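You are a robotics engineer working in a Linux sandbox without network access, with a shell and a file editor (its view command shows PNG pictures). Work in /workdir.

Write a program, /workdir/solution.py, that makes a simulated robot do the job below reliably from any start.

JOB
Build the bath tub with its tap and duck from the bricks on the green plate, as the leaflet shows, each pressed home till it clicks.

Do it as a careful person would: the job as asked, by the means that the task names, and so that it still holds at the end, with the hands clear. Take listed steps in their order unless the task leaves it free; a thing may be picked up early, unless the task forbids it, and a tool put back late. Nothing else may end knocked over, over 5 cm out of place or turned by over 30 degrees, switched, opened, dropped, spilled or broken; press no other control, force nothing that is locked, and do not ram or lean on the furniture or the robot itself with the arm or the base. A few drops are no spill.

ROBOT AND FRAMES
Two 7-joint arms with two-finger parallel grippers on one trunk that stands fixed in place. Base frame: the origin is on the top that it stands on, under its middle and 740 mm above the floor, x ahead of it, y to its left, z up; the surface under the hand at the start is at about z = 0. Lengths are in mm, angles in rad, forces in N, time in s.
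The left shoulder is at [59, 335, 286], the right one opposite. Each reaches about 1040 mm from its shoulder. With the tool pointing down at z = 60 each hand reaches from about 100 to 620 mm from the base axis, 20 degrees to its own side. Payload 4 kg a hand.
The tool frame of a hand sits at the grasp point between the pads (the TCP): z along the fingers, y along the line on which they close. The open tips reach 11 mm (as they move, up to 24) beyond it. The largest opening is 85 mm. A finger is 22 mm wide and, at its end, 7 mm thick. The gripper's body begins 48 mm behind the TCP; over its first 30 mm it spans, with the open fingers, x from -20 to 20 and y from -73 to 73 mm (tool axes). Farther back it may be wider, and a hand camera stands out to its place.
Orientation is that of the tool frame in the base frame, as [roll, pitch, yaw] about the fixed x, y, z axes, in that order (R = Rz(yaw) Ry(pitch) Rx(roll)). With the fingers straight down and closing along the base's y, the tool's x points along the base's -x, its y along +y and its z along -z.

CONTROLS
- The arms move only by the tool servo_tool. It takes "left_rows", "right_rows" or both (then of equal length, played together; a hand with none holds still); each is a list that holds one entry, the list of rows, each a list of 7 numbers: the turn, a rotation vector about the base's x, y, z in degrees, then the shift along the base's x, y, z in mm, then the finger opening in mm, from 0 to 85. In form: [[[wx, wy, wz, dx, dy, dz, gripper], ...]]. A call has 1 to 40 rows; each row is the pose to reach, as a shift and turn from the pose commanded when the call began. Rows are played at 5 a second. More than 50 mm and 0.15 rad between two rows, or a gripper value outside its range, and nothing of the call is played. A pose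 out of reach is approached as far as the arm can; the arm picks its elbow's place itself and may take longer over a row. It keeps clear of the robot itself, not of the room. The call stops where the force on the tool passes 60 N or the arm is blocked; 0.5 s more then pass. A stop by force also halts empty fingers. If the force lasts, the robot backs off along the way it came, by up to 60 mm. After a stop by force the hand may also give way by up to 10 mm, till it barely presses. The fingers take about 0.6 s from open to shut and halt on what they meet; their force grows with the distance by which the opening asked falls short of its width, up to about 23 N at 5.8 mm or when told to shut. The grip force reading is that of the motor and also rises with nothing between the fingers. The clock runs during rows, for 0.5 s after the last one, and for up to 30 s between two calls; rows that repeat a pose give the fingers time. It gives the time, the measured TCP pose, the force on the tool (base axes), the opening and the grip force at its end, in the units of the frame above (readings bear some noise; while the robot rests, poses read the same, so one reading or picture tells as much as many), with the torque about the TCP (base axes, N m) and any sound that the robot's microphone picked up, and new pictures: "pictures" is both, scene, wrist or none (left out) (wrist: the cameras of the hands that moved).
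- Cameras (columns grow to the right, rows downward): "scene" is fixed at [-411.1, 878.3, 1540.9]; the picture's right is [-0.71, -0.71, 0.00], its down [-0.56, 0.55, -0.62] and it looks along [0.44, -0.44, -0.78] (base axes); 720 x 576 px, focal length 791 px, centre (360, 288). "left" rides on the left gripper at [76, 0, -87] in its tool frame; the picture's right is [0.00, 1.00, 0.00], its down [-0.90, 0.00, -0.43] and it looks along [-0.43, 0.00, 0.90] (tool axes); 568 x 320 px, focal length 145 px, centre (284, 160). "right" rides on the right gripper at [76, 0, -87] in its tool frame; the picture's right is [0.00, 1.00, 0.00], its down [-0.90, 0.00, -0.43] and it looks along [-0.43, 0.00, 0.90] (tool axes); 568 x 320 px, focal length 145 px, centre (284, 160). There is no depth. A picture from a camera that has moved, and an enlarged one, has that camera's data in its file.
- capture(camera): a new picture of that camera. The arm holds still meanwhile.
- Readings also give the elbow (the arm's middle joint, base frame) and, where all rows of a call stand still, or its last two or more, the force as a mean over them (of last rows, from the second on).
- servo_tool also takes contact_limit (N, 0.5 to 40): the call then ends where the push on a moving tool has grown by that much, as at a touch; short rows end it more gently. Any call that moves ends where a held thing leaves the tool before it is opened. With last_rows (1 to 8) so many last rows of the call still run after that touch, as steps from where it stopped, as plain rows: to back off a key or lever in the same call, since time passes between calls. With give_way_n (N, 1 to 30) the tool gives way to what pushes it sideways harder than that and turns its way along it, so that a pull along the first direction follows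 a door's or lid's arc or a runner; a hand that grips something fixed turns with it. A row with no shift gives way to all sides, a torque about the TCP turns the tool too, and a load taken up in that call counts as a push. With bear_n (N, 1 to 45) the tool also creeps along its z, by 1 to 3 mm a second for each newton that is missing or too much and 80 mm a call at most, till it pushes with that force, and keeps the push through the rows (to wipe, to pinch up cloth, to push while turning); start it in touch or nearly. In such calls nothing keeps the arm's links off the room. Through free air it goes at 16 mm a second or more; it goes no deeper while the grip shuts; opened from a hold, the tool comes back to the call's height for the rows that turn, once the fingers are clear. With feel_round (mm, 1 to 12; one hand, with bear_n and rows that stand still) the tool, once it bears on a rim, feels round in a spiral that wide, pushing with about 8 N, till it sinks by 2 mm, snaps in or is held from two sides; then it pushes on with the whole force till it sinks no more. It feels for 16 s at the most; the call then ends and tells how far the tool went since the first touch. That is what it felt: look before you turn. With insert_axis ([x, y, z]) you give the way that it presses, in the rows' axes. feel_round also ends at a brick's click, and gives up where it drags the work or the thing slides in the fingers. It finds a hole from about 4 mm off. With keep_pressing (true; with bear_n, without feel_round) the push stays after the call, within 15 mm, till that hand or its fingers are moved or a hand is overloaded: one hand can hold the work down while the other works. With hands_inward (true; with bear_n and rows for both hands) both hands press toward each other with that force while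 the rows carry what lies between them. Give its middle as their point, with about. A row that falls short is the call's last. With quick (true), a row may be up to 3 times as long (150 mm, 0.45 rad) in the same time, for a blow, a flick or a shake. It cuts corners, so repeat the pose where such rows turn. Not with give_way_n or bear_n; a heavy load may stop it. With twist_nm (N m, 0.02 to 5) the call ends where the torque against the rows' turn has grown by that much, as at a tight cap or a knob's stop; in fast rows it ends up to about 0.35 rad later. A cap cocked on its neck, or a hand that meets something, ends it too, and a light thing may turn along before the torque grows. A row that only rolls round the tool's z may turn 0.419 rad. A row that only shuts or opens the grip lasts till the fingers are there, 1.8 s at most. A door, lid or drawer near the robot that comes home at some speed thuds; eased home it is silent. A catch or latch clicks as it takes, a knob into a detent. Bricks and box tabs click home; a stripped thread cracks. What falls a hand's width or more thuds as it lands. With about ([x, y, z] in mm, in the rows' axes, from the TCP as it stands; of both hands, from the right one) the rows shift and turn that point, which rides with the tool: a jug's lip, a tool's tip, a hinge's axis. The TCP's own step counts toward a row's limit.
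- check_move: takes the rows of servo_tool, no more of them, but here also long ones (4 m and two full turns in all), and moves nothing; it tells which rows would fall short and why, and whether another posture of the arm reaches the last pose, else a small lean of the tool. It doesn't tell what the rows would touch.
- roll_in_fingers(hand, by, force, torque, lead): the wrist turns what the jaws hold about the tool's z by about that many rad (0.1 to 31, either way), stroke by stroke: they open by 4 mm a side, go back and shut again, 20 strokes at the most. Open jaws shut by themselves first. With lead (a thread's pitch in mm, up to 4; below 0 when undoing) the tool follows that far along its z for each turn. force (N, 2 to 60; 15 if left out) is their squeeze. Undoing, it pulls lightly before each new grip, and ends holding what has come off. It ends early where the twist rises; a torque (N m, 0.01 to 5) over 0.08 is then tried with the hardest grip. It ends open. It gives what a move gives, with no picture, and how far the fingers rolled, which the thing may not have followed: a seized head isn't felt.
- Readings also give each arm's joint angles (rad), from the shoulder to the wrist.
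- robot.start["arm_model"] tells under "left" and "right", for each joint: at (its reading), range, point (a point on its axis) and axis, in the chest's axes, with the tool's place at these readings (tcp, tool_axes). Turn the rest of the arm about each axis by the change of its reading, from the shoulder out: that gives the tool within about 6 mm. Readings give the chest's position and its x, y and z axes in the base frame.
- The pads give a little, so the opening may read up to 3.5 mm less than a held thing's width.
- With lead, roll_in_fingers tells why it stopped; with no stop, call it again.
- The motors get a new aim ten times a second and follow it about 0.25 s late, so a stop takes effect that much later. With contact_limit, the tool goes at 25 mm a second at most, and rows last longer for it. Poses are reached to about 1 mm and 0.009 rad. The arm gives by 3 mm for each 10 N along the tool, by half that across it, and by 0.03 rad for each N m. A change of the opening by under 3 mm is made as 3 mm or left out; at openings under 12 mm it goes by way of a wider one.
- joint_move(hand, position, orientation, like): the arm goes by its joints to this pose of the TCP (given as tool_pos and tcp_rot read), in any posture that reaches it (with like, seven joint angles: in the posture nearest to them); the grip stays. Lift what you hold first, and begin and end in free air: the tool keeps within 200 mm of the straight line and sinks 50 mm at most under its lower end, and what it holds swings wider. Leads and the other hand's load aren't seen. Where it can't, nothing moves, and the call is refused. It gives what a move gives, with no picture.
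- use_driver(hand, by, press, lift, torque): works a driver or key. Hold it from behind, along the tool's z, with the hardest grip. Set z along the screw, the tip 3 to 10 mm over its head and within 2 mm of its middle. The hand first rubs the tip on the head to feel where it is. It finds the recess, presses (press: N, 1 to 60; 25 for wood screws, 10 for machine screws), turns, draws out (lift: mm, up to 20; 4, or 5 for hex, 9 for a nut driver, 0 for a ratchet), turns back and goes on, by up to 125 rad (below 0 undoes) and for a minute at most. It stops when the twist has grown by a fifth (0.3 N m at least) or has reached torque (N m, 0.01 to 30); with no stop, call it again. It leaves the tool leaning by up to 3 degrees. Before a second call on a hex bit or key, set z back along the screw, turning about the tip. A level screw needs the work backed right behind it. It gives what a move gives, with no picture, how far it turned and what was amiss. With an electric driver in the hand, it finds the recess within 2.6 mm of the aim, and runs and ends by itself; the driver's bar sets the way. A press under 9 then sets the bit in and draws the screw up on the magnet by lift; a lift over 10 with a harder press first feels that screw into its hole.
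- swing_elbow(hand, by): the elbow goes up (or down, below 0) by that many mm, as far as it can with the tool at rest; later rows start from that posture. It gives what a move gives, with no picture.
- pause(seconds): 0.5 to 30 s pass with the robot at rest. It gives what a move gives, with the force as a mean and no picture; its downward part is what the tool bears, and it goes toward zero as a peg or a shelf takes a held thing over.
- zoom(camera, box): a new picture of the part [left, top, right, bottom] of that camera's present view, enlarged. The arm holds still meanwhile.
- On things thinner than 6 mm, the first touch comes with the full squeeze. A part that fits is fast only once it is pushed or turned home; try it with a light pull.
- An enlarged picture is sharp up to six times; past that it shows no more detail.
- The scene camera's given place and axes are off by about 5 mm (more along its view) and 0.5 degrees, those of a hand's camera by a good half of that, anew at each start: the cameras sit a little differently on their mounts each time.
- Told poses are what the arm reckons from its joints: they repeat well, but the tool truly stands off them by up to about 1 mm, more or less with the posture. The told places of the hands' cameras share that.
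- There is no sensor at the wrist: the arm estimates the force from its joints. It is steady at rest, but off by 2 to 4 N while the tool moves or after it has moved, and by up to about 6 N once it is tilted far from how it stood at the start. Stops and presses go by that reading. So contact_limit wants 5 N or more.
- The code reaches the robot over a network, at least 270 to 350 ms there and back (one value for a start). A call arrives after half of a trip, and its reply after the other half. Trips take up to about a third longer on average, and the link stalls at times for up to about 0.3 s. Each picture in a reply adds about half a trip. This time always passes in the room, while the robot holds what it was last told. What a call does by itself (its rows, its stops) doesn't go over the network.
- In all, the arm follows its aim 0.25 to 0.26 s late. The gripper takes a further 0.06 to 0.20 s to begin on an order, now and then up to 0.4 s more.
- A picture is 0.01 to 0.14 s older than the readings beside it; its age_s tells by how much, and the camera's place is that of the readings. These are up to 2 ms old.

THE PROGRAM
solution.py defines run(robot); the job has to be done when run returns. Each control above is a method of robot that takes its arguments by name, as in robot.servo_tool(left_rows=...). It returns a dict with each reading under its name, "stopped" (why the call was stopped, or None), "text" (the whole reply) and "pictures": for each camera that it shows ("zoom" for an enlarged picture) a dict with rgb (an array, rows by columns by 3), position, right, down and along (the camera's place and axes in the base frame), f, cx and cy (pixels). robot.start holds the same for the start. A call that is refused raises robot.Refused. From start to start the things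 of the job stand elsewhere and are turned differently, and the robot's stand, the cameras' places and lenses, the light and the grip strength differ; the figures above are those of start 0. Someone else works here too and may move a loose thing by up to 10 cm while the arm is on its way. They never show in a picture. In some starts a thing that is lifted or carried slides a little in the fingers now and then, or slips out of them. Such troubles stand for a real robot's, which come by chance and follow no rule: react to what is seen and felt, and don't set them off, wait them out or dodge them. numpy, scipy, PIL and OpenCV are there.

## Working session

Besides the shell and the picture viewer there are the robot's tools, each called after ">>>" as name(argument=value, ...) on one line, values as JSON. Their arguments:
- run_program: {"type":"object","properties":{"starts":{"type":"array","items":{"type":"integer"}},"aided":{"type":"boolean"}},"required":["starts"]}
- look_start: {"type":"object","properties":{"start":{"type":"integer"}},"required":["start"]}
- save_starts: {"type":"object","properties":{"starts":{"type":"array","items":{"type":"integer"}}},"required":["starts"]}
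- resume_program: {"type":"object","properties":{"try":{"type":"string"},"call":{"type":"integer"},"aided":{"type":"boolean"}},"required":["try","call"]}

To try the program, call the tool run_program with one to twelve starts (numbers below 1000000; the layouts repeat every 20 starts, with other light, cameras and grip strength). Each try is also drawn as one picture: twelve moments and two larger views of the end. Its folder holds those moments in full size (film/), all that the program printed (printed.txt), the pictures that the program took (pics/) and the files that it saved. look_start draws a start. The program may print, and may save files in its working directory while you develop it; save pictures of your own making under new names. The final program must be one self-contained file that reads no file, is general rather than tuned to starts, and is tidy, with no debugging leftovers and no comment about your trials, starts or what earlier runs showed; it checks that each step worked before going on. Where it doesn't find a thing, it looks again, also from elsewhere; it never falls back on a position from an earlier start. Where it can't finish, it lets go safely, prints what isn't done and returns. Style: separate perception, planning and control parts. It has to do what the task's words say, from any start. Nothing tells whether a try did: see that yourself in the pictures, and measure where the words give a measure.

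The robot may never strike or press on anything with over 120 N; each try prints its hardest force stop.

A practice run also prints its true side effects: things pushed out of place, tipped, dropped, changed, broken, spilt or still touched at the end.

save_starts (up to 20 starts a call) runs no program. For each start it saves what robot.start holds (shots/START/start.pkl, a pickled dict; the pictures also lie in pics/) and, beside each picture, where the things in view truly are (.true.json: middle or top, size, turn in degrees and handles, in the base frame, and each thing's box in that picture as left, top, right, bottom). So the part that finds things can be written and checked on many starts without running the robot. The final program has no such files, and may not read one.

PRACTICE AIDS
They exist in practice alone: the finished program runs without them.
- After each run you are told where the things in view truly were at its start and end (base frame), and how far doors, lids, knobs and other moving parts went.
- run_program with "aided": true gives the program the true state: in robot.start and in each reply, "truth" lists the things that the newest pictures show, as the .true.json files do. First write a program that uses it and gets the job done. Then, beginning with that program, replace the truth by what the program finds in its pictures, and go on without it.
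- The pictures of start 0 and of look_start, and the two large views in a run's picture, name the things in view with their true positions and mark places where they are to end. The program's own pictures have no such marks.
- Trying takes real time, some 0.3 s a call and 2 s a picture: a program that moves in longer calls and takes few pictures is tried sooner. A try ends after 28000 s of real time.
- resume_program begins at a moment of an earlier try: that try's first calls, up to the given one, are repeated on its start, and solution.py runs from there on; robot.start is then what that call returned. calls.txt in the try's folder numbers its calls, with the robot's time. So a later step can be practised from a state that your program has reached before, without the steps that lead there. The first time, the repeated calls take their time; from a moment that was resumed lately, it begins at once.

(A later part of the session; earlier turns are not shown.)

```bash
cd /workdir; cat dev/src/a_model.py
```

```text
"""Builds the brick bath tub of the leaflet on the green base plate.

Parts of this file: the model, perception, planning, control, and the job itself.
Lengths are in mm, angles in rad. A pose is a 4 x 4 matrix. A piece's own frame lies in
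the middle of its underside, with x along its length and z up through its studs.
"""
import contextlib
import copy
import itertools
import math
from collections import Counter
from dataclasses import dataclass
from functools import lru_cache

import cv2
import numpy as np
from scipy.optimize import least_squares
from scipy.spatial import KDTree
from scipy.spatial.transform import Rotation

# ======================================================================================
# The model
# ======================================================================================

PITCH = 16.0
BRICK_H, PLATE_H, STUD_H = 19.2, 6.4, 4.35
STUD_R, HOLE_R = 4.67, 2.92
WALL, TUBE_RADII = 2.6, (6.5, 4.3)      # what a piece's underside shows
PLAY = 0.2                    # a piece is this much smaller than its share of the stud grid


@dataclass(frozen=True)
class Kind:
    """A sort of piece."""
    name: str
    colour: str
    cols: int
    height: float
    rows: int = 2
    round: bool = False

    @property
    def half(self):
        return np.array([self.cols * PITCH - PLAY, self.rows * PITCH - PLAY]) / 2

    @property
    def studs(self):
        """Middles of the studs' tops."""
        return np.array([[(i - (self.cols - 1) / 2) * PITCH, (j - (self.rows - 1) / 2) * PITCH,
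                          self.height + STUD_H] for i in range(self.cols) for j in range(self.rows)])

    @property
    def turns(self):
        """Turns about z that leave the piece looking the same."""
        count = 4 if self.cols == self.rows else 2
        return [2 * math.pi * k / count for k in range(count)]


BASE = Kind("green base plate", "green", 12, PLATE_H, rows=6)
FOOT = Kind("pink round brick", "pink", 2, BRICK_H, round=True)
WHITE_8 = Kind("white 2x8 brick", "white", 8, BRICK_H)
WHITE_4 = Kind("white 2x4 brick", "white", 4, BRICK_H)
WHITE_2 = Kind("white 2x2 brick", "white", 2, BRICK_H)
WATER = Kind("light blue 2x4 plate", "blue", 4, PLATE_H)
PIPE = Kind("grey round brick", "grey", 2, BRICK_H, round=True)
SPOUT = Kind("grey 2x3 plate", "grey", 3, PLATE_H)
BODY = Kind("yellow 2x3 brick", "yellow", 3, BRICK_H)
BEAK = Kind("orange 2x3 plate", "orange", 3, PLATE_H)
HEAD = Kind("yellow 2x2 brick", "yellow", 2, BRICK_H)

# The leaflet in its order: each piece with the first of the base plate's twelve stud
# columns that it covers. All pieces lie along the plate's two middle rows.
LEAFLET = [(FOOT, 2), (FOOT, 8), (WHITE_8, 2), (WHITE_4, 1), (WHITE_2, 5), (WHITE_4, 7),
           (WATER, 3), (WATER, 7), (PIPE, 1), (PIPE, 1), (SPOUT, 1), (BODY, 7), (BEAK, 6), (HEAD, 7)]
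KINDS = list(dict.fromkeys(kind for kind, _ in LEAFLET))


def pose_of(position=(0, 0, 0), rotvec=(0, 0, 0)):
    pose = np.eye(4)
    pose[:3, :3] = Rotation.from_rotvec(np.array(rotvec, float)).as_matrix()
    pose[:3, 3] = position
    return pose


def turn_z(angle):
    return pose_of(rotvec=(0, 0, angle))


def inverse(pose):
    result = np.eye(4)
    result[:3, :3] = pose[:3, :3].T
    result[:3, 3] = -pose[:3, :3].T @ pose[:3, 3]
    return result


def apply(pose, points):
    return np.asarray(points, float) @ pose[:3, :3].T + pose[:3, 3]


def rotvec_of(pose):
    return Rotation.from_matrix(pose[:3, :3]).as_rotvec()


def yaw_of(pose):
    return math.atan2(pose[1, 0], pose[0, 0])


def tilt_of(pose):
    return math.acos(min(1.0, abs(pose[2, 2])))


def wrap(angle):
    return (angle + math.pi) % (2 * math.pi) - math.pi


def raised(pose, height):
    return pose_of((0, 0, height)) @ pose


def upright(pose):
    return pose_of(pose[:3, 3], (0, 0, yaw_of(pose)))


def gap_between(a, b):
    """The distance and the angle between two poses."""
    return np.linalg.norm(a[:3, 3] - b[:3, 3]), np.linalg.norm(rotvec_of(inverse(a) @ b))


def within(a, b, distance, angle):
    return all(np.less(gap_between(a, b), (distance, angle)))


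def nearest_turn(kind, pose, like):
    return min((pose @ turn_z(turn) for turn in kind.turns), key=lambda other: gap_between(other, like)[1])


def stack_leaflet():
    """Each piece of the leaflet with its pose on the base plate."""
    level = np.full(BASE.cols, BASE.height)
    parts = []
    for kind, first in LEAFLET:
        foot = level[first:first + kind.cols].max()
        level[first:first + kind.cols] = foot + kind.height
        parts.append((kind, pose_of(((first + (kind.cols - BASE.cols) / 2) * PITCH, 0, foot))))
    return parts


MODEL = stack_leaflet()


def work_parts(built):
    """The base plate with the first `built` pieces on it."""
    return [(BASE, np.eye(4)), *MODEL[:built]]


def corners_of(kind, pose):
    """The corners of the room that a piece takes, with its studs."""
    ring = itertools.product((1, -1), repeat=2)
    if kind.round:
        ring = [(math.cos(angle), math.sin(angle)) for angle in np.arange(16) * math.pi / 8]
    return apply(pose, [[*(kind.half * corner), z] for corner in ring for z in (0, kind.height + STUD_H)])


@dataclass(eq=False)
class Piece:
    """A piece as it was seen."""
    kind: Kind
    pose: np.ndarray
    score: float = 1.0

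    @property
    def middle(self):
        return apply(self.pose, [0, 0, self.kind.height / 2])

    @property
    def fallen(self):
        return self.pose[2, 2] < 0.9
```

```bash
cd /workdir; head -c 29000 dev/src/b_vision.py
```

```text
# ======================================================================================
# Perception
# ======================================================================================

class View:
    """A picture with its camera.

    `mount` corrects the told camera pose, in the camera's own frame. `screens` are boxes
    known to stand in the way, such as the fingers.
    """

    def __init__(self, picture, mount=None, screens=()):
        self.rgb = np.asarray(picture["rgb"])[:, :, :3].astype(np.float32)
        self.f, self.centre = float(picture["f"]), np.array([picture["cx"], picture["cy"]], float) - 0.5
        axes = np.column_stack([picture["right"], picture["down"], picture["along"]])
        self.told = pose_of(picture["position"], Rotation.from_matrix(axes).as_rotvec())
        self.pose = self.told if mount is None else self.told @ mount
        self.screens = list(screens)
        self._edges = None

    def project(self, points):
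        local = apply(inverse(self.pose), points)
        return self.f * local[..., :2] / np.maximum(local[..., 2:], 1.0) + self.centre

    def inside(self, pixels, margin=0):
        height, width = self.rgb.shape[:2]
        return ((pixels[..., 0] >= margin) & (pixels[..., 0] <= width - 1 - margin)
                & (pixels[..., 1] >= margin) & (pixels[..., 1] <= height - 1 - margin))

    def shows(self, points, margin=4):
        shown = self.inside(self.project(points), margin)
        shown[shown] = ~hidden(self.pose[:3, 3], points[shown], self.screens)
        return shown

    def pixel_size(self, point):
        """Millimetres that one pixel spans at a point."""
        return max(1.0, apply(inverse(self.pose), point)[2]) / self.f

    def rectify(self, image, plane, low, high, cell):
        """The image as it lies on the x-y plane of a pose, from corner `low` to `high`."""
        size = np.ceil((np.asarray(high) - low) / cell).astype(int) + 1
        to_camera = (inverse(self.pose) @ plane)[:3, [0, 1, 3]]
        lens = np.array([[self.f, 0, self.centre[0]], [0, self.f, self.centre[1]], [0, 0, 1]])
        grid = np.array([[cell, 0, low[0]], [0, cell, low[1]], [0, 0, 1]])
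        return cv2.warpPerspective(image, lens @ to_camera @ grid, tuple(size),
                                   flags=cv2.INTER_LINEAR | cv2.WARP_INVERSE_MAP, borderMode=cv2.BORDER_REPLICATE)

    @property
    def edges(self):
        """Gradients (x, y) of the brightness and of each colour, relative to the local level, and their noise."""
        if self._edges is None:
            layers = np.dstack([self.rgb.mean(axis=2), self.rgb]) + np.float32([10, 20, 20, 20])
            smooth, level = cv2.GaussianBlur(layers, (0, 0), 0.9), cv2.GaussianBlur(layers, (0, 0), 9)
            across = cv2.Sobel(smooth, cv2.CV_32F, 1, 0, ksize=3, scale=0.125) / level
            down = cv2.Sobel(smooth, cv2.CV_32F, 0, 1, ksize=3, scale=0.125) / level
            noise = np.percentile(np.hypot(across[::3, ::3, 0], down[::3, ::3, 0]), 35)
            self._edges = across, down, max(float(noise), 0.002)
        return self._edges


def sample(image, pixels):
    pixels = pixels.astype(np.float32)
    return cv2.remap(image, pixels[..., 0], pixels[..., 1], cv2.INTER_LINEAR, borderMode=cv2.BORDER_REPLICATE)


def stud_map(view, plane, low, high, cell=0.5):
    """How much each spot of a plane looks like a stud's top: a bright ring round a dark hole."""
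    bright = np.log(view.rgb.mean(axis=2) + 10)
    middle = apply(plane, [*((np.asarray(low) + high) / 2), 0])
    bright = cv2.GaussianBlur(bright, (0, 0), max(0.5, 0.3 / view.pixel_size(middle)))
    flat = view.rectify(bright, plane, low, high, cell)
    slope = [cv2.Sobel(flat, cv2.CV_32F, *order, ksize=3, scale=0.125 / cell) for order in ((1, 0), (0, 1))]
    strength = slope[0] ** 2 + slope[1] ** 2
    scale = np.sqrt(strength + 0.3 * cv2.GaussianBlur(strength, (0, 0), 3 / cell) + 0.012 ** 2)
    reach = int(6.5 / cell)
    y, x = np.mgrid[-reach:reach + 1, -reach:reach + 1] * cell
    radius = np.maximum(np.hypot(x, y), 1e-6)
    hole, rim = (np.exp(-0.5 * ((radius - r) / 0.35) ** 2) for r in (HOLE_R, STUD_R + 0.1))
    ring = 0.65 * hole / hole.sum() - 0.35 * rim / rim.sum()
    return sum(cv2.filter2D(part / scale, -1, (ring * axis / radius).astype(np.float32))
               for part, axis in zip(slope, (x, y)))


HOLE, RIM, OUTLINE = range(3)


@lru_cache(maxsize=None)
def edge_samples(kind):
    """Points on a piece's edges, as rows of: point, tangent, outward, facing, sort of edge."""
    rows = []
    up = (0, 0, 1)
    count = 8 if kind is BASE else 16
    for stud, angle in itertools.product(kind.studs, np.arange(count) * 2 * math.pi / count):
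        out, along = np.array([math.cos(angle), math.sin(angle), 0]), (-math.sin(angle), math.cos(angle), 0)
        rows += [[*(stud + radius * out), *along, *out, *up, sort] for radius, sort in ((HOLE_R, HOLE), (STUD_R, RIM))]
    border = []
    if kind.round:
        for angle in np.arange(40) * math.pi / 20:
            out = np.array([math.cos(angle), math.sin(angle), 0])
            border.append((kind.half[0] * out, out))
    else:
        for axis, sign in itertools.product((0, 1), (1, -1)):
            out, along = sign * np.eye(3)[axis], np.eye(3)[1 - axis]
            reach = kind.half[1 - axis] - 2
            border += [(kind.half[axis] * out + s * along, out) for s in np.linspace(-reach, reach, int(reach / 1.6))]
    for point, out in border:
        along = np.cross(up, out)
        rows.append([*point[:2], kind.height, *along, *out, *up, OUTLINE])
        rows.append([*point, *along, *out, *out, OUTLINE])
    return np.array(rows)


def crosses(start, ends, low, high):
    """Which of the sight lines from `start` to `ends` pass through a box."""
    way = ends - start
    way = np.where(np.abs(way) < 1e-9, 1e-9, way)
    near, far = (np.asarray(low) - start) / way, (np.asarray(high) - start) / way
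    enter, leave = np.minimum(near, far).max(axis=1), np.maximum(near, far).min(axis=1)
    return (enter < leave) & (enter < 1) & (leave > 0)


def box_of(kind, pose, margin=0.0):
    """A piece with its studs as (pose, low corner, high corner)."""
    half = kind.half + margin
    return pose, np.array([*-half, -margin]), np.array([*half, kind.height + STUD_H + margin])


def hidden(eye, points, boxes):
    result = np.zeros(len(points), bool)
    for pose, low, high in boxes:
        back = inverse(pose)
        result |= crosses(apply(back, eye), apply(back, points), low, high)
    return result


def visible_edges(view, parts, pose):
    """The edge samples of joined parts [(kind, pose in the whole)] that a view shows, in the whole's frame."""
    eye = apply(inverse(pose), view.pose[:3, 3])
    found = []
    for index, (kind, place) in enumerate(parts):
        rows = edge_samples(kind).copy()
        sight = apply(inverse(place), eye) - rows[:, :3]
        keep = np.einsum("ij,ij->i", rows[:, 9:12], sight) > 0.25 * np.linalg.norm(sight, axis=1)
        upper = (rows[:, 12] == OUTLINE) & (rows[:, 2] > 0)
        for height in (0, STUD_H):
            spot = rows[upper, :2] + sight[upper, :2] * height / np.maximum(sight[upper, 2:], 1.0)
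            keep[upper] &= np.linalg.norm(spot[:, None] - kind.studs[:, :2], axis=2).min(axis=1) > STUD_R + 1.0
        rows = rows[keep]
        rows[:, :3] = apply(place, rows[:, :3])
        for first in (3, 6):
            rows[:, first:first + 3] = rows[:, first:first + 3] @ place[:3, :3].T
        others = [(at, np.array([*-other.half - 0.5, 0.3]), np.array([*other.half + 0.5, other.height + 0.3]))
                  for k, (other, at) in enumerate(parts) if k != index]
        found.append(rows[~hidden(eye, rows[:, :3], others)])
    rows = np.vstack(found)
    return rows[view.shows(apply(pose, rows[:, :3]))]


def match_edges(view, rows, pose, reach):
    """Seeks each sample's edge across it. Gives its distance (mm), strength, and its change with the pose."""
    points = apply(pose, rows[:, :3])
    pixels = view.project(points)
    tangent = view.project(points + 0.1 * rows[:, 3:6] @ pose[:3, :3].T) - pixels
    outward = (view.project(points + 0.1 * rows[:, 6:9] @ pose[:3, :3].T) - pixels) / 0.1
    normal = tangent[:, ::-1] * [1, -1] / np.maximum(np.linalg.norm(tangent, axis=1, keepdims=True), 1e-9)
    normal *= np.sign(np.einsum("ij,ij->i", normal, outward))[:, None]
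    local = apply(inverse(view.pose), points)
    size = np.maximum(local[:, 2], 1.0) / view.f
    steps = np.linspace(-reach, reach, 17)
    line = pixels[:, None] + normal[:, None] * (steps[None, :, None] / size[:, None, None])
    across, down, noise = view.edges
    across, down = sample(across, line), sample(down, line)
    slope = across * normal[:, None, :1] + down * normal[:, None, 1:]
    askew = np.abs(across * normal[:, None, 1:] - down * normal[:, None, :1])
    sort = rows[:, 12:13]
    strength = np.where(sort == HOLE, slope[..., 0] - 0.5 * askew[..., 0],
                        np.where(sort == RIM, -slope[..., 0] - 0.5 * askew[..., 0],
                                 (np.abs(slope) - 0.5 * askew)[..., 1:].max(axis=2)))
    left, middle, right = strength[:, :-2], strength[:, 1:-1], strength[:, 2:]
    peaks = np.where((middle > left) & (middle >= right), middle, 0) * np.exp(-(steps[1:-1] / reach) ** 2)
    at = np.arange(len(rows)), peaks.argmax(axis=1)
    bend = np.minimum(left[at] - 2 * middle[at] + right[at], -1e-9)
    distance = steps[1:-1][at[1]] + np.clip(0.5 * (left[at] - right[at]) / bend, -0.5, 0.5) * (steps[1] - steps[0])
    found = np.where(peaks[at] > 0, middle[at], 0)
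    across_ray = np.column_stack([normal, -np.einsum("ij,ij->i", normal, local[:, :2]) * size ** -1 / view.f])
    push = across_ray @ (inverse(view.pose) @ pose)[:3, :3]
    widen = np.eye(3)[rows[:, 12].astype(int)] * np.einsum("ij,ij->i", push, rows[:, 6:9])[:, None]
    change = np.hstack([push, np.cross(rows[:, :3], push), widen])
    return distance, found ** 2 / (found ** 2 + (4 * noise) ** 2), change


@dataclass
class Fit:
    pose: np.ndarray
    studs: float        # share of the visible stud edges that the picture bears out
    outline: float      # the same for the outlines
    samples: int

    @property
    def score(self):
        return (self.studs + self.outline) / 2

    @property
    def good(self):
        return self.studs > 0.38 and self.outline > 0.25


def fit_edges(views, parts, pose, prior=None, reaches=(1.5, 1.0, 0.8, 0.6, 0.6, 0.6), edges=visible_edges):
    """Moves joined parts until their edges lie on those of the views.

    `prior` is (pose, six sigmas): what is known of the shift and turn from that pose, in its axes.
    The three sorts of edge may each lie a little wide or narrow, as light and blur have it.
    """
    reference, sigmas = prior or (pose, (20, 20, 20, 0.3, 0.3, 0.3))
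    coarseness = max(1.0, views[0].pixel_size(pose[:3, 3]) / 0.5)
    stiffness = np.diag(1 / np.array([*sigmas, *[0.05 * coarseness ** 3] * 3]) ** 2)
    widen = np.zeros(3)
    for round_, reach in enumerate(np.maximum(reaches, 0.6 * coarseness)):
        if round_ % 3 == 0:
            samples = [edges(view, parts, pose) for view in views]
            if sum(map(len, samples)) < 30:
                return Fit(pose, 0.0, 0.0, 0)
        matches = [match_edges(view, rows, pose, reach) for view, rows in zip(views, samples) if len(rows)]
        distance, clear, change = (np.concatenate(part) for part in zip(*matches))
        off = inverse(reference) @ pose
        drift = np.array([*off[:3, 3], *rotvec_of(off), 0, 0, 0])
        step = np.array([0, 0, 0, 0, 0, 0, *widen])
        for _ in range(4):
            weight = clear / (1 + ((distance - change @ step) / (0.3 * reach)) ** 2) ** 2 / 0.2 ** 2
            step = np.linalg.solve((change.T * weight) @ change + stiffness,
                                   (change.T * weight) @ distance - stiffness @ drift)
        pose, widen = pose @ pose_of(step[:3], step[3:6]), step[6:]
    borne = clear * np.exp(-0.5 * ((distance - change @ step) / (0.25 * coarseness)) ** 2)
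    on_outline = np.vstack(samples)[:, 12] == OUTLINE
    return Fit(pose, float(borne[~on_outline].sum() / max(1, (~on_outline).sum())),
               float(borne[on_outline].sum() / max(1, on_outline.sum())), len(borne))


def find_studs(views, plane, low, high, cell=0.5):
    """Likely stud tops on a plane, in views from one place: their x and y on it, and how clear they are."""
    found = []
    for view in views:
        grid = np.array([[x, y, 0] for x in np.linspace(low[0], high[0], 41) for y in np.linspace(low[1], high[1], 41)])
        covered = grid[view.inside(view.project(apply(plane, grid))), :2]
        if not len(covered):
            continue
        slack = (np.asarray(high) - low) / 40
        first, last = np.maximum(covered.min(axis=0) - slack, low), np.minimum(covered.max(axis=0) + slack, high)
        response = stud_map(view, plane, first, last, cell)
        peaks = (response >= cv2.dilate(response, np.ones((int(9 / cell) | 1,) * 2))) & (response > 0.3)
        row, col = (index + 1 for index in np.nonzero(peaks[1:-1, 1:-1]))
        spots = np.column_stack([col, row]).astype(float)
        for axis, (down, across) in enumerate(((0, 1), (1, 0))):
            before, after = response[row - down, col - across], response[row + down, col + across]
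            spots[:, axis] += 0.5 * (before - after) / np.minimum(before - 2 * response[row, col] + after, -1e-6)
        spots = spots * cell + first
        seen = view.shows(apply(plane, np.column_stack([spots, np.zeros(len(spots))])), margin=6)
        found += list(np.column_stack([spots, response[row, col]])[seen])
    found = np.array(sorted(found, key=lambda stud: -stud[2])).reshape(-1, 3)
    twice = [second for _, second in KDTree(found[:, :2]).query_pairs(4.0)]
    found = np.delete(found, twice, axis=0)
    return found[:, :2], found[:, 2]


def stud_lattices(spots, clarity):
    """Groups studs into grids. Gives for each a map from (column, row) to the stud's index."""
    free = np.ones(len(spots), bool)
    groups = []
    for seed in np.argsort(-clarity):
        if not free[seed] or clarity[seed] < 0.45:
            continue
        offset = spots - spots[seed]
        length = np.linalg.norm(offset, axis=1)
        near = np.nonzero(free & (np.abs(length / PITCH - 1) < 0.3))[0]
        best, best_value = None, 1.7
        for a, b in itertools.permutations(near, 2):
            area = offset[a, 0] * offset[b, 1] - offset[a, 1] * offset[b, 0]
            if area < 0.93 * length[a] * length[b] or abs(length[a] / length[b] - 1) > 0.33:
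                continue
            miss = np.linalg.norm(offset - offset[a] - offset[b], axis=1)
            c = miss.argmin()
            value = clarity[[seed, a, b, c]].sum() - 0.15 * miss[c]
            if miss[c] < 1.5 and free[c] and value > best_value:
                best, best_value = {(0, 0): seed, (1, 0): a, (0, 1): b, (1, 1): c}, value
        if best:
            grow_lattice(best, spots, clarity, free)
            free[list(best.values())] = False
            groups.append(best)
    return groups


def grow_lattice(cells, spots, clarity, free):
    """Adds the studs that continue a grid, each foretold from the known studs nearest to it."""
    tried = set(cells)
    while True:
        border = {(i + di, j + dj) for i, j in cells for di, dj in ((1, 0), (-1, 0), (0, 1), (0, -1))} - tried
        if not border:
            return
        tried |= border
        known = np.array([[i, j, 1.0] for i, j in cells])
        places = spots[list(cells.values())]
        for cell in border:
            weight = 1 / (1 + np.linalg.norm(known[:, :2] - cell, axis=1, keepdims=True) ** 2)
            guess = np.array([*cell, 1]) @ np.linalg.lstsq(known * weight, places * weight, rcond=None)[0]
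            miss = np.linalg.norm(spots - guess, axis=1)
            index = miss.argmin()
            if miss[index] < 1.4 and free[index] and clarity[index] > 0.4:
                cells[cell] = index


def lattice_windows(cells, kind):
    """The ways in which a kind's studs can cover a grid, as (points on the piece, stud indices)."""
    grid, index = np.array(list(cells)), np.array(list(cells.values()))
    size = np.array([kind.cols, kind.rows])
    ways = []
    for turned in ([grid] if kind.cols == kind.rows else [grid, grid[:, ::-1] * [1, -1]]):
        for corner in itertools.product(*(range(low - n + 1, high + 1)
                                          for low, high, n in zip(turned.min(axis=0), turned.max(axis=0), size))):
            within = np.all((turned >= corner) & (turned < corner + size), axis=1)
            if within.sum() >= max(4, len(grid) - 1 - len(grid) // 12):
                flat = (turned[within] - corner - (size - 1) / 2) * PITCH
                ways.append((np.column_stack([flat, np.full(len(flat), kind.height + STUD_H)]), index[within]))
    return ways


def pose_from_studs(view, model, seen, ground, sigmas, tilt=(0, 0)):
    """The pose that puts model points on the sight lines to `seen`, about upright on the plane `ground`."""
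    eye, local = apply(inverse(ground), view.pose[:3, 3]), apply(inverse(ground), seen)
    flat = eye + (local - eye) * ((model[0, 2] - eye[2]) / (local[:, 2:] - eye[2]))
    a, b = (points[:, 0] + 1j * points[:, 1] for points in (model, flat))
    yaw = np.angle(np.vdot(a - a.mean(), b - b.mean()))
    middle = b.mean() - a.mean() * np.exp(1j * yaw)
    guess = ground @ pose_of((middle.real, middle.imag, 0), (0, 0, yaw)) @ pose_of(rotvec=(*tilt, 0))
    pixels, size = view.project(seen), view.pixel_size(guess[:3, 3])

    def misfit(step):
        moved = apply(guess @ pose_of(step[:3], step[3:]), model)
        return np.concatenate([(view.project(moved) - pixels).ravel() * size / 0.15, step / sigmas])

    step = least_squares(misfit, np.zeros(6), loss="soft_l1", max_nfev=20).x
    return guess @ pose_of(step[:3], step[3:])


HUES = {"orange": (0, 30), "yellow": (24, 60), "green": (100, 175), "blue": (185, 235), "pink": (305, 358)}


def colours_at(views, points):
    """The colour names that fit the surroundings of some points. Glare is left out where it can be."""
    round_about = np.array([[x, y, 0] for x in range(-5, 6, 2) for y in range(-5, 6, 2)])
    points = (points[:, None] + round_about).reshape(-1, 3)
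    colours = np.vstack([sample(view.rgb, view.project(points)[:, None])[view.inside(view.project(points)), 0]
                         for view in views])
    if not len(colours):
        return set()
    vivid = np.ptp(colours, axis=1) / (colours.max(axis=1) + 25)
    colour = colours[vivid >= np.percentile(vivid, 65)].mean(axis=0)
    hue, saturation, _ = cv2.cvtColor(colour[None, None].astype(np.float32) / 255, cv2.COLOR_RGB2HSV)[0, 0]
    warm = hue < 70
    names = {name for name, (low, high) in HUES.items() if low <= hue <= high and saturation > (0.45 if warm else 0.22)}
    if saturation < (0.42 if warm else 0.3):
        names |= {"white", "grey"}
    return names


def identify(views, ground, low, high, kinds=KINDS, rise=4.0):
    """The upright pieces that stand within about `rise` of the plane `ground`, between two corners on it."""
    plane = ground @ pose_of((0, 0, np.mean([kind.height for kind in kinds]) + STUD_H))
    spots, clarity = find_studs(views, plane, low, high)
    tops = apply(plane, np.column_stack([spots, np.zeros(len(spots))]))
    sigmas = np.array([20, 20, rise, 0.15, 0.15, 0.3])
    pieces = []
    for cells in stud_lattices(spots, clarity):
        names = colours_at(views, tops[list(cells.values())])
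        middle = tops[list(cells.values())].mean(axis=0)
        near = [view for view in views if view.inside(view.project(middle), -70 / view.pixel_size(middle))]
        trials = [(kind, model, tops[index]) for kind in kinds if kind.colour in names
                  and len(cells) > kind.cols for model, index in lattice_windows(cells, kind)]
        best = None
        for tilts in ([(0, 0)], [(0.25, 0), (-0.25, 0), (0, 0.25), (0, -0.25)]):
            for (kind, model, seen), tilt in itertools.product(trials, tilts):
                pose = pose_from_studs(near[0], model, seen, ground, sigmas, tilt)
                fit = fit_edges(near, [(kind, np.eye(4))], pose, (pose, sigmas))
                if fit.good and (best is None or fit.score > best.score):
                    best = Piece(kind, fit.pose, fit.score)
            if best and best.score > 0.62:
                break
        if best:
            pieces.append(best)
    return pieces


def fit_work(views, built, pose, reach=2.0):
    """The base plate with what is built on it, fitted from a pose that is nearly right."""
    prior = pose, (10, 10, 5, 0.05, 0.05, 0.1)
    return fit_edges(views, work_parts(built), pose, prior, (reach, (reach + 1) / 2, 1.0, 0.7, 0.6, 0.6))


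def better_stud_offset(views, built, fit, margin):
    """A pose one stud away from a fit of the work that the views bear out better by `margin`, or None."""
    def worth(pose):
        return fit_edges(views, work_parts(built), pose, (pose, (0.05,) * 3 + (0.001,) * 3), (0.6,)).score

    best = max((fit.pose @ pose_of((i * PITCH, j * PITCH, 0)) for i, j in ((1, 0), (-1, 0), (0, 1), (0, -1))), key=worth)
    return best if worth(best) > worth(fit.pose) + margin else None


def find_work(views, built, low, high):
    """Seeks the base plate, with what is built on it, anywhere between two corners on the table."""
    ground = pose_of((0, 0, 4))
    plane = ground @ pose_of((0, 0, BASE.height + STUD_H))
    spots, clarity = find_studs(views, plane, low, high)
    tops = apply(plane, np.column_stack([spots, np.zeros(len(spots))]))
    green = [cells for cells in stud_lattices(spots, clarity)
             if len(cells) >= 6 and "green" in colours_at(views, tops[list(cells.values())])]
    if not green:
        return None
    sigmas, nearest = np.array([20, 20, 4, 0.05, 0.05, 0.3]), KDTree(views[0].project(tops))
    guesses = [pose_from_studs(views[0], model, tops[index], ground, sigmas)
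               for model, index in lattice_windows(max(green, key=len), BASE)]

    def studs_met(pose):
        miss = nearest.query(views[0].project(apply(pose, BASE.studs)))[0] * views[0].pixel_size(pose[:3, 3])
        return np.sum(miss < 2.0)

    fits = [fit_work(views, built, pose @ turn_z(turn))
            for pose in sorted(guesses, key=studs_met)[-4:] for turn in BASE.turns[:2 if built else 1]]
    fit = max((fit for fit in fits if fit.good), key=lambda fit: fit.score, default=None)
    for _ in range(BASE.cols if fit else 0):
        if (pose := better_stud_offset(views, built, fit, 0.02)) is None:
            break
        fit = fit_work(views, built, pose, 1.0)
    return fit


def track_work(views, built, last):
    """The pose of the work if it lies within a few millimetres of where it was, else None.

    Near views show too little of it to find it anywhere else.
    """
    fits = []
    for x, y in itertools.product((0, 3.5, -3.5), repeat=2):
        fits.append(fit_work(views, built, last @ pose_of((x, y, 0)), 2.5))
        if fits[-1].studs > 0.6:
            break
    fit = fit_work(views, built, max(fits, key=lambda one: one.studs).pose, 1.0)
    return fit.pose if fit.studs > 0.5 and fit.outline > 0.35 and better_stud_offset(views, built, fit, 0.04) is None else None


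def track_piece(views, kind, guess):
    """A piece that is expected near the pose `guess`, or None."""
    parts, sigmas = [(kind, np.eye(4))], (5, 2, 5, 0.05, 0.15, 0.1)
    reaches = 2.5, 1.5, 1.0, 0.8, 0.6, 0.6
    fit = fit_edges(views, parts, guess, (guess, sigmas), reaches)
    if fit.studs < 0.55 or fit.outline < 0.3:
        found = identify(views, guess, -kind.half - 30, kind.half + 30, [kind], rise=8.0)
        poses = [pose for piece in found if within(pose := nearest_turn(kind, piece.pose, guess), guess, 30, 0.9)]
        poses += [guess @ pose_of((x, 0, z)) for x in (0, -4, 4) for z in (4, 8, -4, -8)]
        fit = max([fit, *(fit_edges(views, parts, pose, None, reaches) for pose in poses)], key=lambda one: one.studs + one.score)
    if fit.studs < 0.38 or fit.score < 0.36:
        return None
    if tilt_of(inverse(guess) @ fit.pose) < 0.02:
        sigmas = (5, 2, 5, 0.0015, 0.0015, 0.1)
    return Piece(kind, fit_edges(views, parts, fit.pose, (guess, sigmas), (0.6,) * 3).pose, fit.score)


def shown_whole(views, piece):
    """Whether the views show a piece's top with its surroundings, so that it can't be part of a longer one."""
    x, y = piece.kind.half + [8, -4]
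    points = apply(piece.pose, [[i * x, j * y, piece.kind.height + STUD_H + 2] for i in (-1, 1) for j in (-1, 1)])
    return np.any([view.shows(points, 2) for view in views], axis=0).all()


def line(start, end):
    """Samples along a straight edge, as rows of point and tangent."""
    length = math.dist(start, end)
    points = np.linspace(start, end, 2 * max(2, round(length / 2.5)) + 1)[1::2]
    return np.hstack([points, np.tile(np.subtract(end, start) / length, (len(points), 1))])


def circle(middle, radius):
    """The same along a level circle."""
    angles = np.linspace(0, 2 * math.pi, round(2.5 * radius), endpoint=False)
    x, y, z = np.cos(angles), np.sin(angles), np.zeros(len(angles))
    return np.hstack([middle + radius * np.column_stack([x, y, z]), np.column_stack([-y, x, z])])


def inside_piece(kind, points, margin=0.3):
    x, y, z = np.moveaxis(points, -1, 0)
    border = np.hypot(x, y) - kind.half[0] if kind.round else np.maximum(abs(x) - kind.half[0], abs(y) - kind.half[1])
    off_stud = np.hypot((x + kind.cols * PITCH / 2) % PITCH - PITCH / 2, abs(y) - PITCH / 2)
    return (border < -margin) & (z > margin) & (z < kind.height + STUD_H * (off_stud < STUD_R - margin) - margin)


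@lru_cache(maxsize=4096)
def edges_towards(kind, direction):
    """Samples of all the edges that a piece shows in a direction of its own frame."""
    sight = np.array(direction) / np.linalg.norm(direction)
    flanks = np.outer([1, -1], [-sight[1], sight[0]]) / max(math.hypot(*sight[:2]), 1e-9)
    corners = np.array([[1, 1], [1, -1], [-1, -1], [-1, 1]])

    def border(height, inset=0.0):
        if kind.round:
            return [circle((0, 0, height), kind.half[0] - inset)]
        ends = corners * (kind.half - inset)
        return [line((*a, height), (*b, height)) for a, b in zip(ends, np.roll(ends, 1, axis=0))]

    edges = border(0) + border(kind.height)
    edges += [line((*foot, 0), (*foot, kind.height)) for foot in kind.half * (flanks if kind.round else corners)]
    for stud in kind.studs:
        edges += [circle(stud, radius) for radius in ((STUD_R, HOLE_R) if sight[2] > 0.3 else (STUD_R,))]
        if abs(sight[2]) < 0.8:
            edges += [line((*foot, kind.height), (*foot, stud[2])) for foot in stud[:2] + STUD_R * flanks]
    if sight[2] < -0.3:
        tubes = [] if kind.round else np.unique(kind.studs[:, 0])[1:] - PITCH / 2
        edges += border(0, WALL) + [circle((x, 0, 0), radius) for x in tubes for radius in TUBE_RADII]
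    rows = np.vstack(edges)
    return rows[~inside_piece(kind, rows[:, None, :3] + np.geomspace(1, 40, 16)[:, None] * sight).any(axis=1)]


def edges_facing(view, kind, pose):
    sight = apply(inverse(pose), view.pose[:3, 3]) - [0, 0, kind.height / 2]
    return edges_towards(kind, tuple(np.round(12 * sight / np.linalg.norm(sight))))


def fallen_edges(view, parts, pose):
    """Like visible_edges, for a single piece that may lie any way up."""
    rows = edges_facing(view, parts[0][0], pose)
    rows = rows[view.shows(apply(pose, rows[:, :3]))]
    across = np.cross(rows[:, 3:], pose[:3, :3].T @ view.pose[:3, 2])
    return np.column_stack([rows, across, across, np.full(len(rows), OUTLINE)])


def resting_poses(kind, spot):
    """The poses in which a piece can lie over a spot on the ground, on a face or on an edge."""
    tilts = np.linspace(0, math.pi, 13)
    spins = np.arange(0, kind.turns[1] - 0.01, math.pi / (8 if kind.round else 2))
    yaws = np.linspace(0, 2 * math.pi, round(1.6 * np.linalg.norm(kind.half)), endpoint=False)
    for tilt, spin, yaw in itertools.product(tilts, spins, yaws):
        turn = turn_z(yaw) @ pose_of(rotvec=(tilt, 0, 0)) @ turn_z(spin)
        corners = corners_of(kind, turn)
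        yield pose_of(spot - [*corners[:, :2].mean(axis=0), corners[:, 2].min()]) @ turn


class EdgeMap:
    """How clearly views from one place show edges of each slant, on a level square with a cell to a millimetre."""

    SLANTS, SLIDE, REACH = 8, 64, 170

    def __init__(self, views, middle):
        self.view, self.middle = views[0], middle
        steps = np.arange(-self.REACH, self.REACH + 1)
        points = middle + np.stack(np.meshgrid(steps, steps, [0]), axis=-1).reshape(-1, 3)
        self.layers = np.zeros((self.SLANTS, len(steps), len(steps)), np.float32)
        for view in views:
            across, down, noise = view.edges
    
```

```bash
cd /workdir; awk '/^class EdgeMap/{p=1} p' dev/src/b_vision.py
```

```text
class EdgeMap:
    """How clearly views from one place show edges of each slant, on a level square with a cell to a millimetre."""

    SLANTS, SLIDE, REACH = 8, 64, 170

    def __init__(self, views, middle):
        self.view, self.middle = views[0], middle
        steps = np.arange(-self.REACH, self.REACH + 1)
        points = middle + np.stack(np.meshgrid(steps, steps, [0]), axis=-1).reshape(-1, 3)
        self.layers = np.zeros((self.SLANTS, len(steps), len(steps)), np.float32)
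        for view in views:
            across, down, noise = view.edges
            shown = view.shows(points).reshape(len(steps), -1)
            blur = 1.5 / view.pixel_size(middle)
            for slant, layer in enumerate(self.layers):
                cos, sin = math.cos(slant * math.pi / self.SLANTS), math.sin(slant * math.pi / self.SLANTS)
                strength = np.maximum(0, (abs(down * cos - across * sin) - abs(across * cos + down * sin))[..., 1:].max(axis=2))
                clear = cv2.dilate(strength ** 2 / (strength ** 2 + (4 * noise) ** 2), np.ones((round(blur) | 1,) * 2))
                clear = cv2.GaussianBlur(clear, (0, 0), 0.6 * blur) - 0.7 * cv2.GaussianBlur(clear, (0, 0), 4 * blur) - 0.1
                layer[shown] = view.rectify(clear, pose_of(middle), steps[[0, 0]], steps[[-1, -1]], 1.0)[shown]

    def cells_under(self, points):
        """Where the sight lines to some points pass through the square."""
        eye = self.view.pose[:3, 3]
        flat = eye + (points - eye) * ((self.middle[2] - eye[2]) / (points[:, 2:] - eye[2]))
        return np.round(flat - self.middle).astype(int)[:, :2]

    def scores(self, kind, pose, span, rises):
        """How well a piece's edges are borne out if it is raised by each of `rises`, and slid by up to `span` along y and x."""
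        rows = edges_facing(self.view, kind, pose)
        points = apply(pose, rows[:, :3])
        tangent = self.view.project(apply(pose, rows[:, :3] + rows[:, 3:])) - self.view.project(points)
        slants = np.round(np.arctan2(tangent[:, 1], tangent[:, 0]) * self.SLANTS / math.pi).astype(int) % self.SLANTS
        room, size = self.REACH - self.SLIDE, 2 * self.SLIDE + 1
        score = np.zeros((size, size), np.float32)
        for slant, (x, y) in zip(slants, np.clip(self.cells_under(points), -room, room) + room):
            score += self.layers[slant, y:y + size, x:x + size]
        room, size = self.SLIDE - span, 2 * span + 1
        drifts = np.clip(self.cells_under(self.middle + np.outer(rises, [0, 0, 1])), -room, room) + room
        return np.array([score[y:y + size, x:x + size] for x, y in drifts])


def find_fallen(looks, kind, spot):
    """A piece that lies any way up near a spot on the ground, in looks from different sides; or None."""
    span, rises = 44, np.arange(-4, 22, 2)
    maps = [EdgeMap(views, spot + [0, 0, 15]) for views in looks]
    guesses = []
    for pose in resting_poses(kind, spot):
        scores = sum(edge_map.scores(kind, pose, span, rises) for edge_map in maps)
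        level, y, x = np.unravel_index(scores.argmax(), scores.shape)
        guesses.append((scores.max(), pose_of((x - span, y - span, rises[level])) @ pose))
    views = [view for look in looks for view in look]
    core = np.column_stack([np.unique(kind.studs[:, 0]) / 2, np.zeros(kind.cols), np.full(kind.cols, kind.height / 2)])
    likely = (pose for _, pose in sorted(guesses, key=lambda guess: -guess[0]) if kind.colour in colours_at(views, apply(pose, core)))
    fits = [fit_edges(views, [(kind, np.eye(4))], pose, None, (3, 2.5, 2, 1.5, 1.2, 1, 0.8, 0.8, 0.8), fallen_edges)
            for pose in itertools.islice(likely, 16)]
    fit = max(fits, key=lambda one: (one.outline - 0.25) * one.samples, default=None)
    return Piece(kind, fit.pose, fit.outline) if fit and fit.outline > 0.42 and fit.samples > 150 else None


def solve_mount(sights, height):
    """A hand camera's true seat, from sights (told camera pose, base plate in the camera's frame).

    The plate lies level at a known height. Gives the seat, the plate's pose, and the largest misfit.
    """
    first = sights[0][0] @ sights[0][1]

    def poses(x):
        return pose_of(x[:3], x[3:6]), pose_of((x[6], x[7], height), (0, 0, x[8]))

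    def misfit(x):
        mount, plate = poses(x)
        offs = [inverse(plate) @ told @ mount @ seen for told, seen in sights]
        return np.concatenate([*(off[:3, 3] for off in offs), *(130 * rotvec_of(off) for off in offs), x[:3] / 12, 40 * x[3:6]])

    result = least_squares(misfit, [0, 0, 0, 0, 0, 0, *first[:2, 3], yaw_of(first)], x_scale="jac")
    return *poses(result.x), np.abs(result.fun).max()


AREA_LOW, AREA_HIGH, CELL = np.array([-100.0, -800.0]), np.array([800.0, 800.0]), 2.0


def cells_of(points):
    return (np.asarray(points)[..., :2] - AREA_LOW) / CELL


def region(points, grow):
    """The rows and columns of the table's grid that lie within the hull of some points, grown by `grow`."""
    ring = grow * np.array([[math.cos(a), math.sin(a)] for a in np.arange(8) * math.pi / 4])
    hull = cv2.convexHull(np.round(cells_of(np.asarray(points)[:, None, :2] + ring).reshape(-1, 2) * 8).astype(np.int32))
    return np.nonzero(cv2.fillConvexPoly(table_grid().astype(np.uint8), hull, 1, shift=3))


def fill(grid, points, value, grow=0.0):
    """Raises a region of the table's grid to `value`."""
    cells = region(points, grow)
    grid[cells] = np.maximum(grid[cells], value)


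def table_grid():
    return np.zeros(tuple(np.ceil((AREA_HIGH - AREA_LOW) / CELL).astype(int)[::-1] + 1), np.float32)


def table_layers(views, height, covers):
    """Maps of the table, seen from above: where views show the board, bare wood, corners, or anything at all."""
    rows, cols = np.indices(table_grid().shape)
    points = np.column_stack([cols.ravel() * CELL + AREA_LOW[0], rows.ravel() * CELL + AREA_LOW[1], np.full(cols.size, height)])
    board, wood, detail, seen = (table_grid() for _ in range(4))
    for view in views:
        flat = view.rectify(cv2.GaussianBlur(view.rgb, (0, 0), 0.6), pose_of((0, 0, height)), AREA_LOW, AREA_HIGH, CELL)
        red, green, blue = cv2.split(flat)
        covered = table_grid()
        eye = view.pose[:3, 3]
        for corners in covers:
            fill(covered, eye + (corners - eye) * ((height - eye[2]) / (corners[:, 2:] - eye[2])), 1, grow=5)
        clear = view.shows(points, 1).reshape(rows.shape) & (covered == 0)
        weight = clear / (1 + (np.linalg.norm(points - eye, axis=1).reshape(rows.shape) / eye[2]) ** 6)
        board += weight * np.clip((blue - 0.5 * (red + green)) / (red + green + blue + 20) * 12 + 0.5, 0, 1)
        wood += weight * ((red > green) & (green > blue) & (blue < 0.8 * red) & (blue > 0.25 * red))
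        detail += weight * corner_strength(flat, clear)
        seen += weight
    return *(layer / np.maximum(seen, 1e-9) for layer in (board, wood, detail)), seen > 0


def corner_strength(image, mask):
    """How strongly a picture has edges of more than one slant round each cell, within a mask."""
    across, down = (cv2.Sobel(np.log(image + 20), cv2.CV_32F, *order, ksize=3, scale=0.125) * mask[..., None]
                    for order in ((1, 0), (0, 1)))
    xx, yy, xy = (cv2.GaussianBlur((a * b).sum(axis=2), (0, 0), 6) for a, b in ((across, across), (down, down), (across, down)))
    return np.sqrt(np.maximum(0, (xx + yy) / 2 - np.hypot((xx - yy) / 2, xy)))


def odd_spots(detail):
    """The places on the table where something may lie, the likeliest first."""
    rows, cols = np.nonzero((detail >= cv2.dilate(detail, np.ones((31, 31)))) & (detail > 0.035))
    return (np.column_stack([cols, rows]) * CELL + AREA_LOW)[np.argsort(-detail[rows, cols])]


def find_board(board, seen, near):
    """The corners of the play board that lies round the point `near`, or None."""
    count, labels = cv2.connectedComponents(cv2.morphologyEx((board > 0.5).astype(np.uint8), cv2.MORPH_OPEN, np.ones((5, 5))))
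    about = table_grid()
    fill(about, [near], 1, grow=220)
    shares = np.bincount(labels[about > 0], minlength=count)
    shares[0] = 0
    if shares.max() * CELL ** 2 < 10000:
        return None
    mask = (labels == shares.argmax()).astype(np.uint8)
    centre, size, angle = cv2.minAreaRect(cv2.findNonZero(mask))
    outside = cv2.dilate((seen & (mask == 0)).astype(np.uint8), np.ones((3, 3)))
    border = cv2.findNonZero(mask & outside)[:, 0] - np.array(centre)

    def gaps(shape):
        local = apply(turn_z(-shape[0]), np.column_stack([border, np.zeros(len(border))]))[:, :2] - shape[1:3]
        return (np.abs(local) - shape[3:]).max(axis=1)

    shape = least_squares(gaps, [math.radians(angle), 0, 0, size[0] / 2, size[1] / 2], loss="cauchy", f_scale=0.7).x
    corners = [[*(shape[1:3] + (shape[3:] + 1.4) * sign), 0] for sign in ((1, 1), (1, -1), (-1, -1), (-1, 1))]
    return (apply(turn_z(shape[0]), corners)[:, :2] + centre) * CELL + AREA_LOW


def backdrop_heights(wood, start):
    """A bound on the height of what stands beyond x = `start`, such as the leaflet: wherever no bare wood was seen."""
    first = int(cells_of([start, 0])[0])
    strange = cv2.morphologyEx((wood < 0.4).astype(np.uint8), cv2.MORPH_OPEN, np.ones((7, 7)))
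    strange[:, :first] = 0
    strange = cv2.dilate(strange, np.ones((21, 3)))
    depth = np.cumsum(np.maximum.accumulate(strange, axis=1), axis=1) * CELL
    return np.minimum(np.where(depth > 0, 10 + 2 * depth, 0), 275).astype(np.float32)
```

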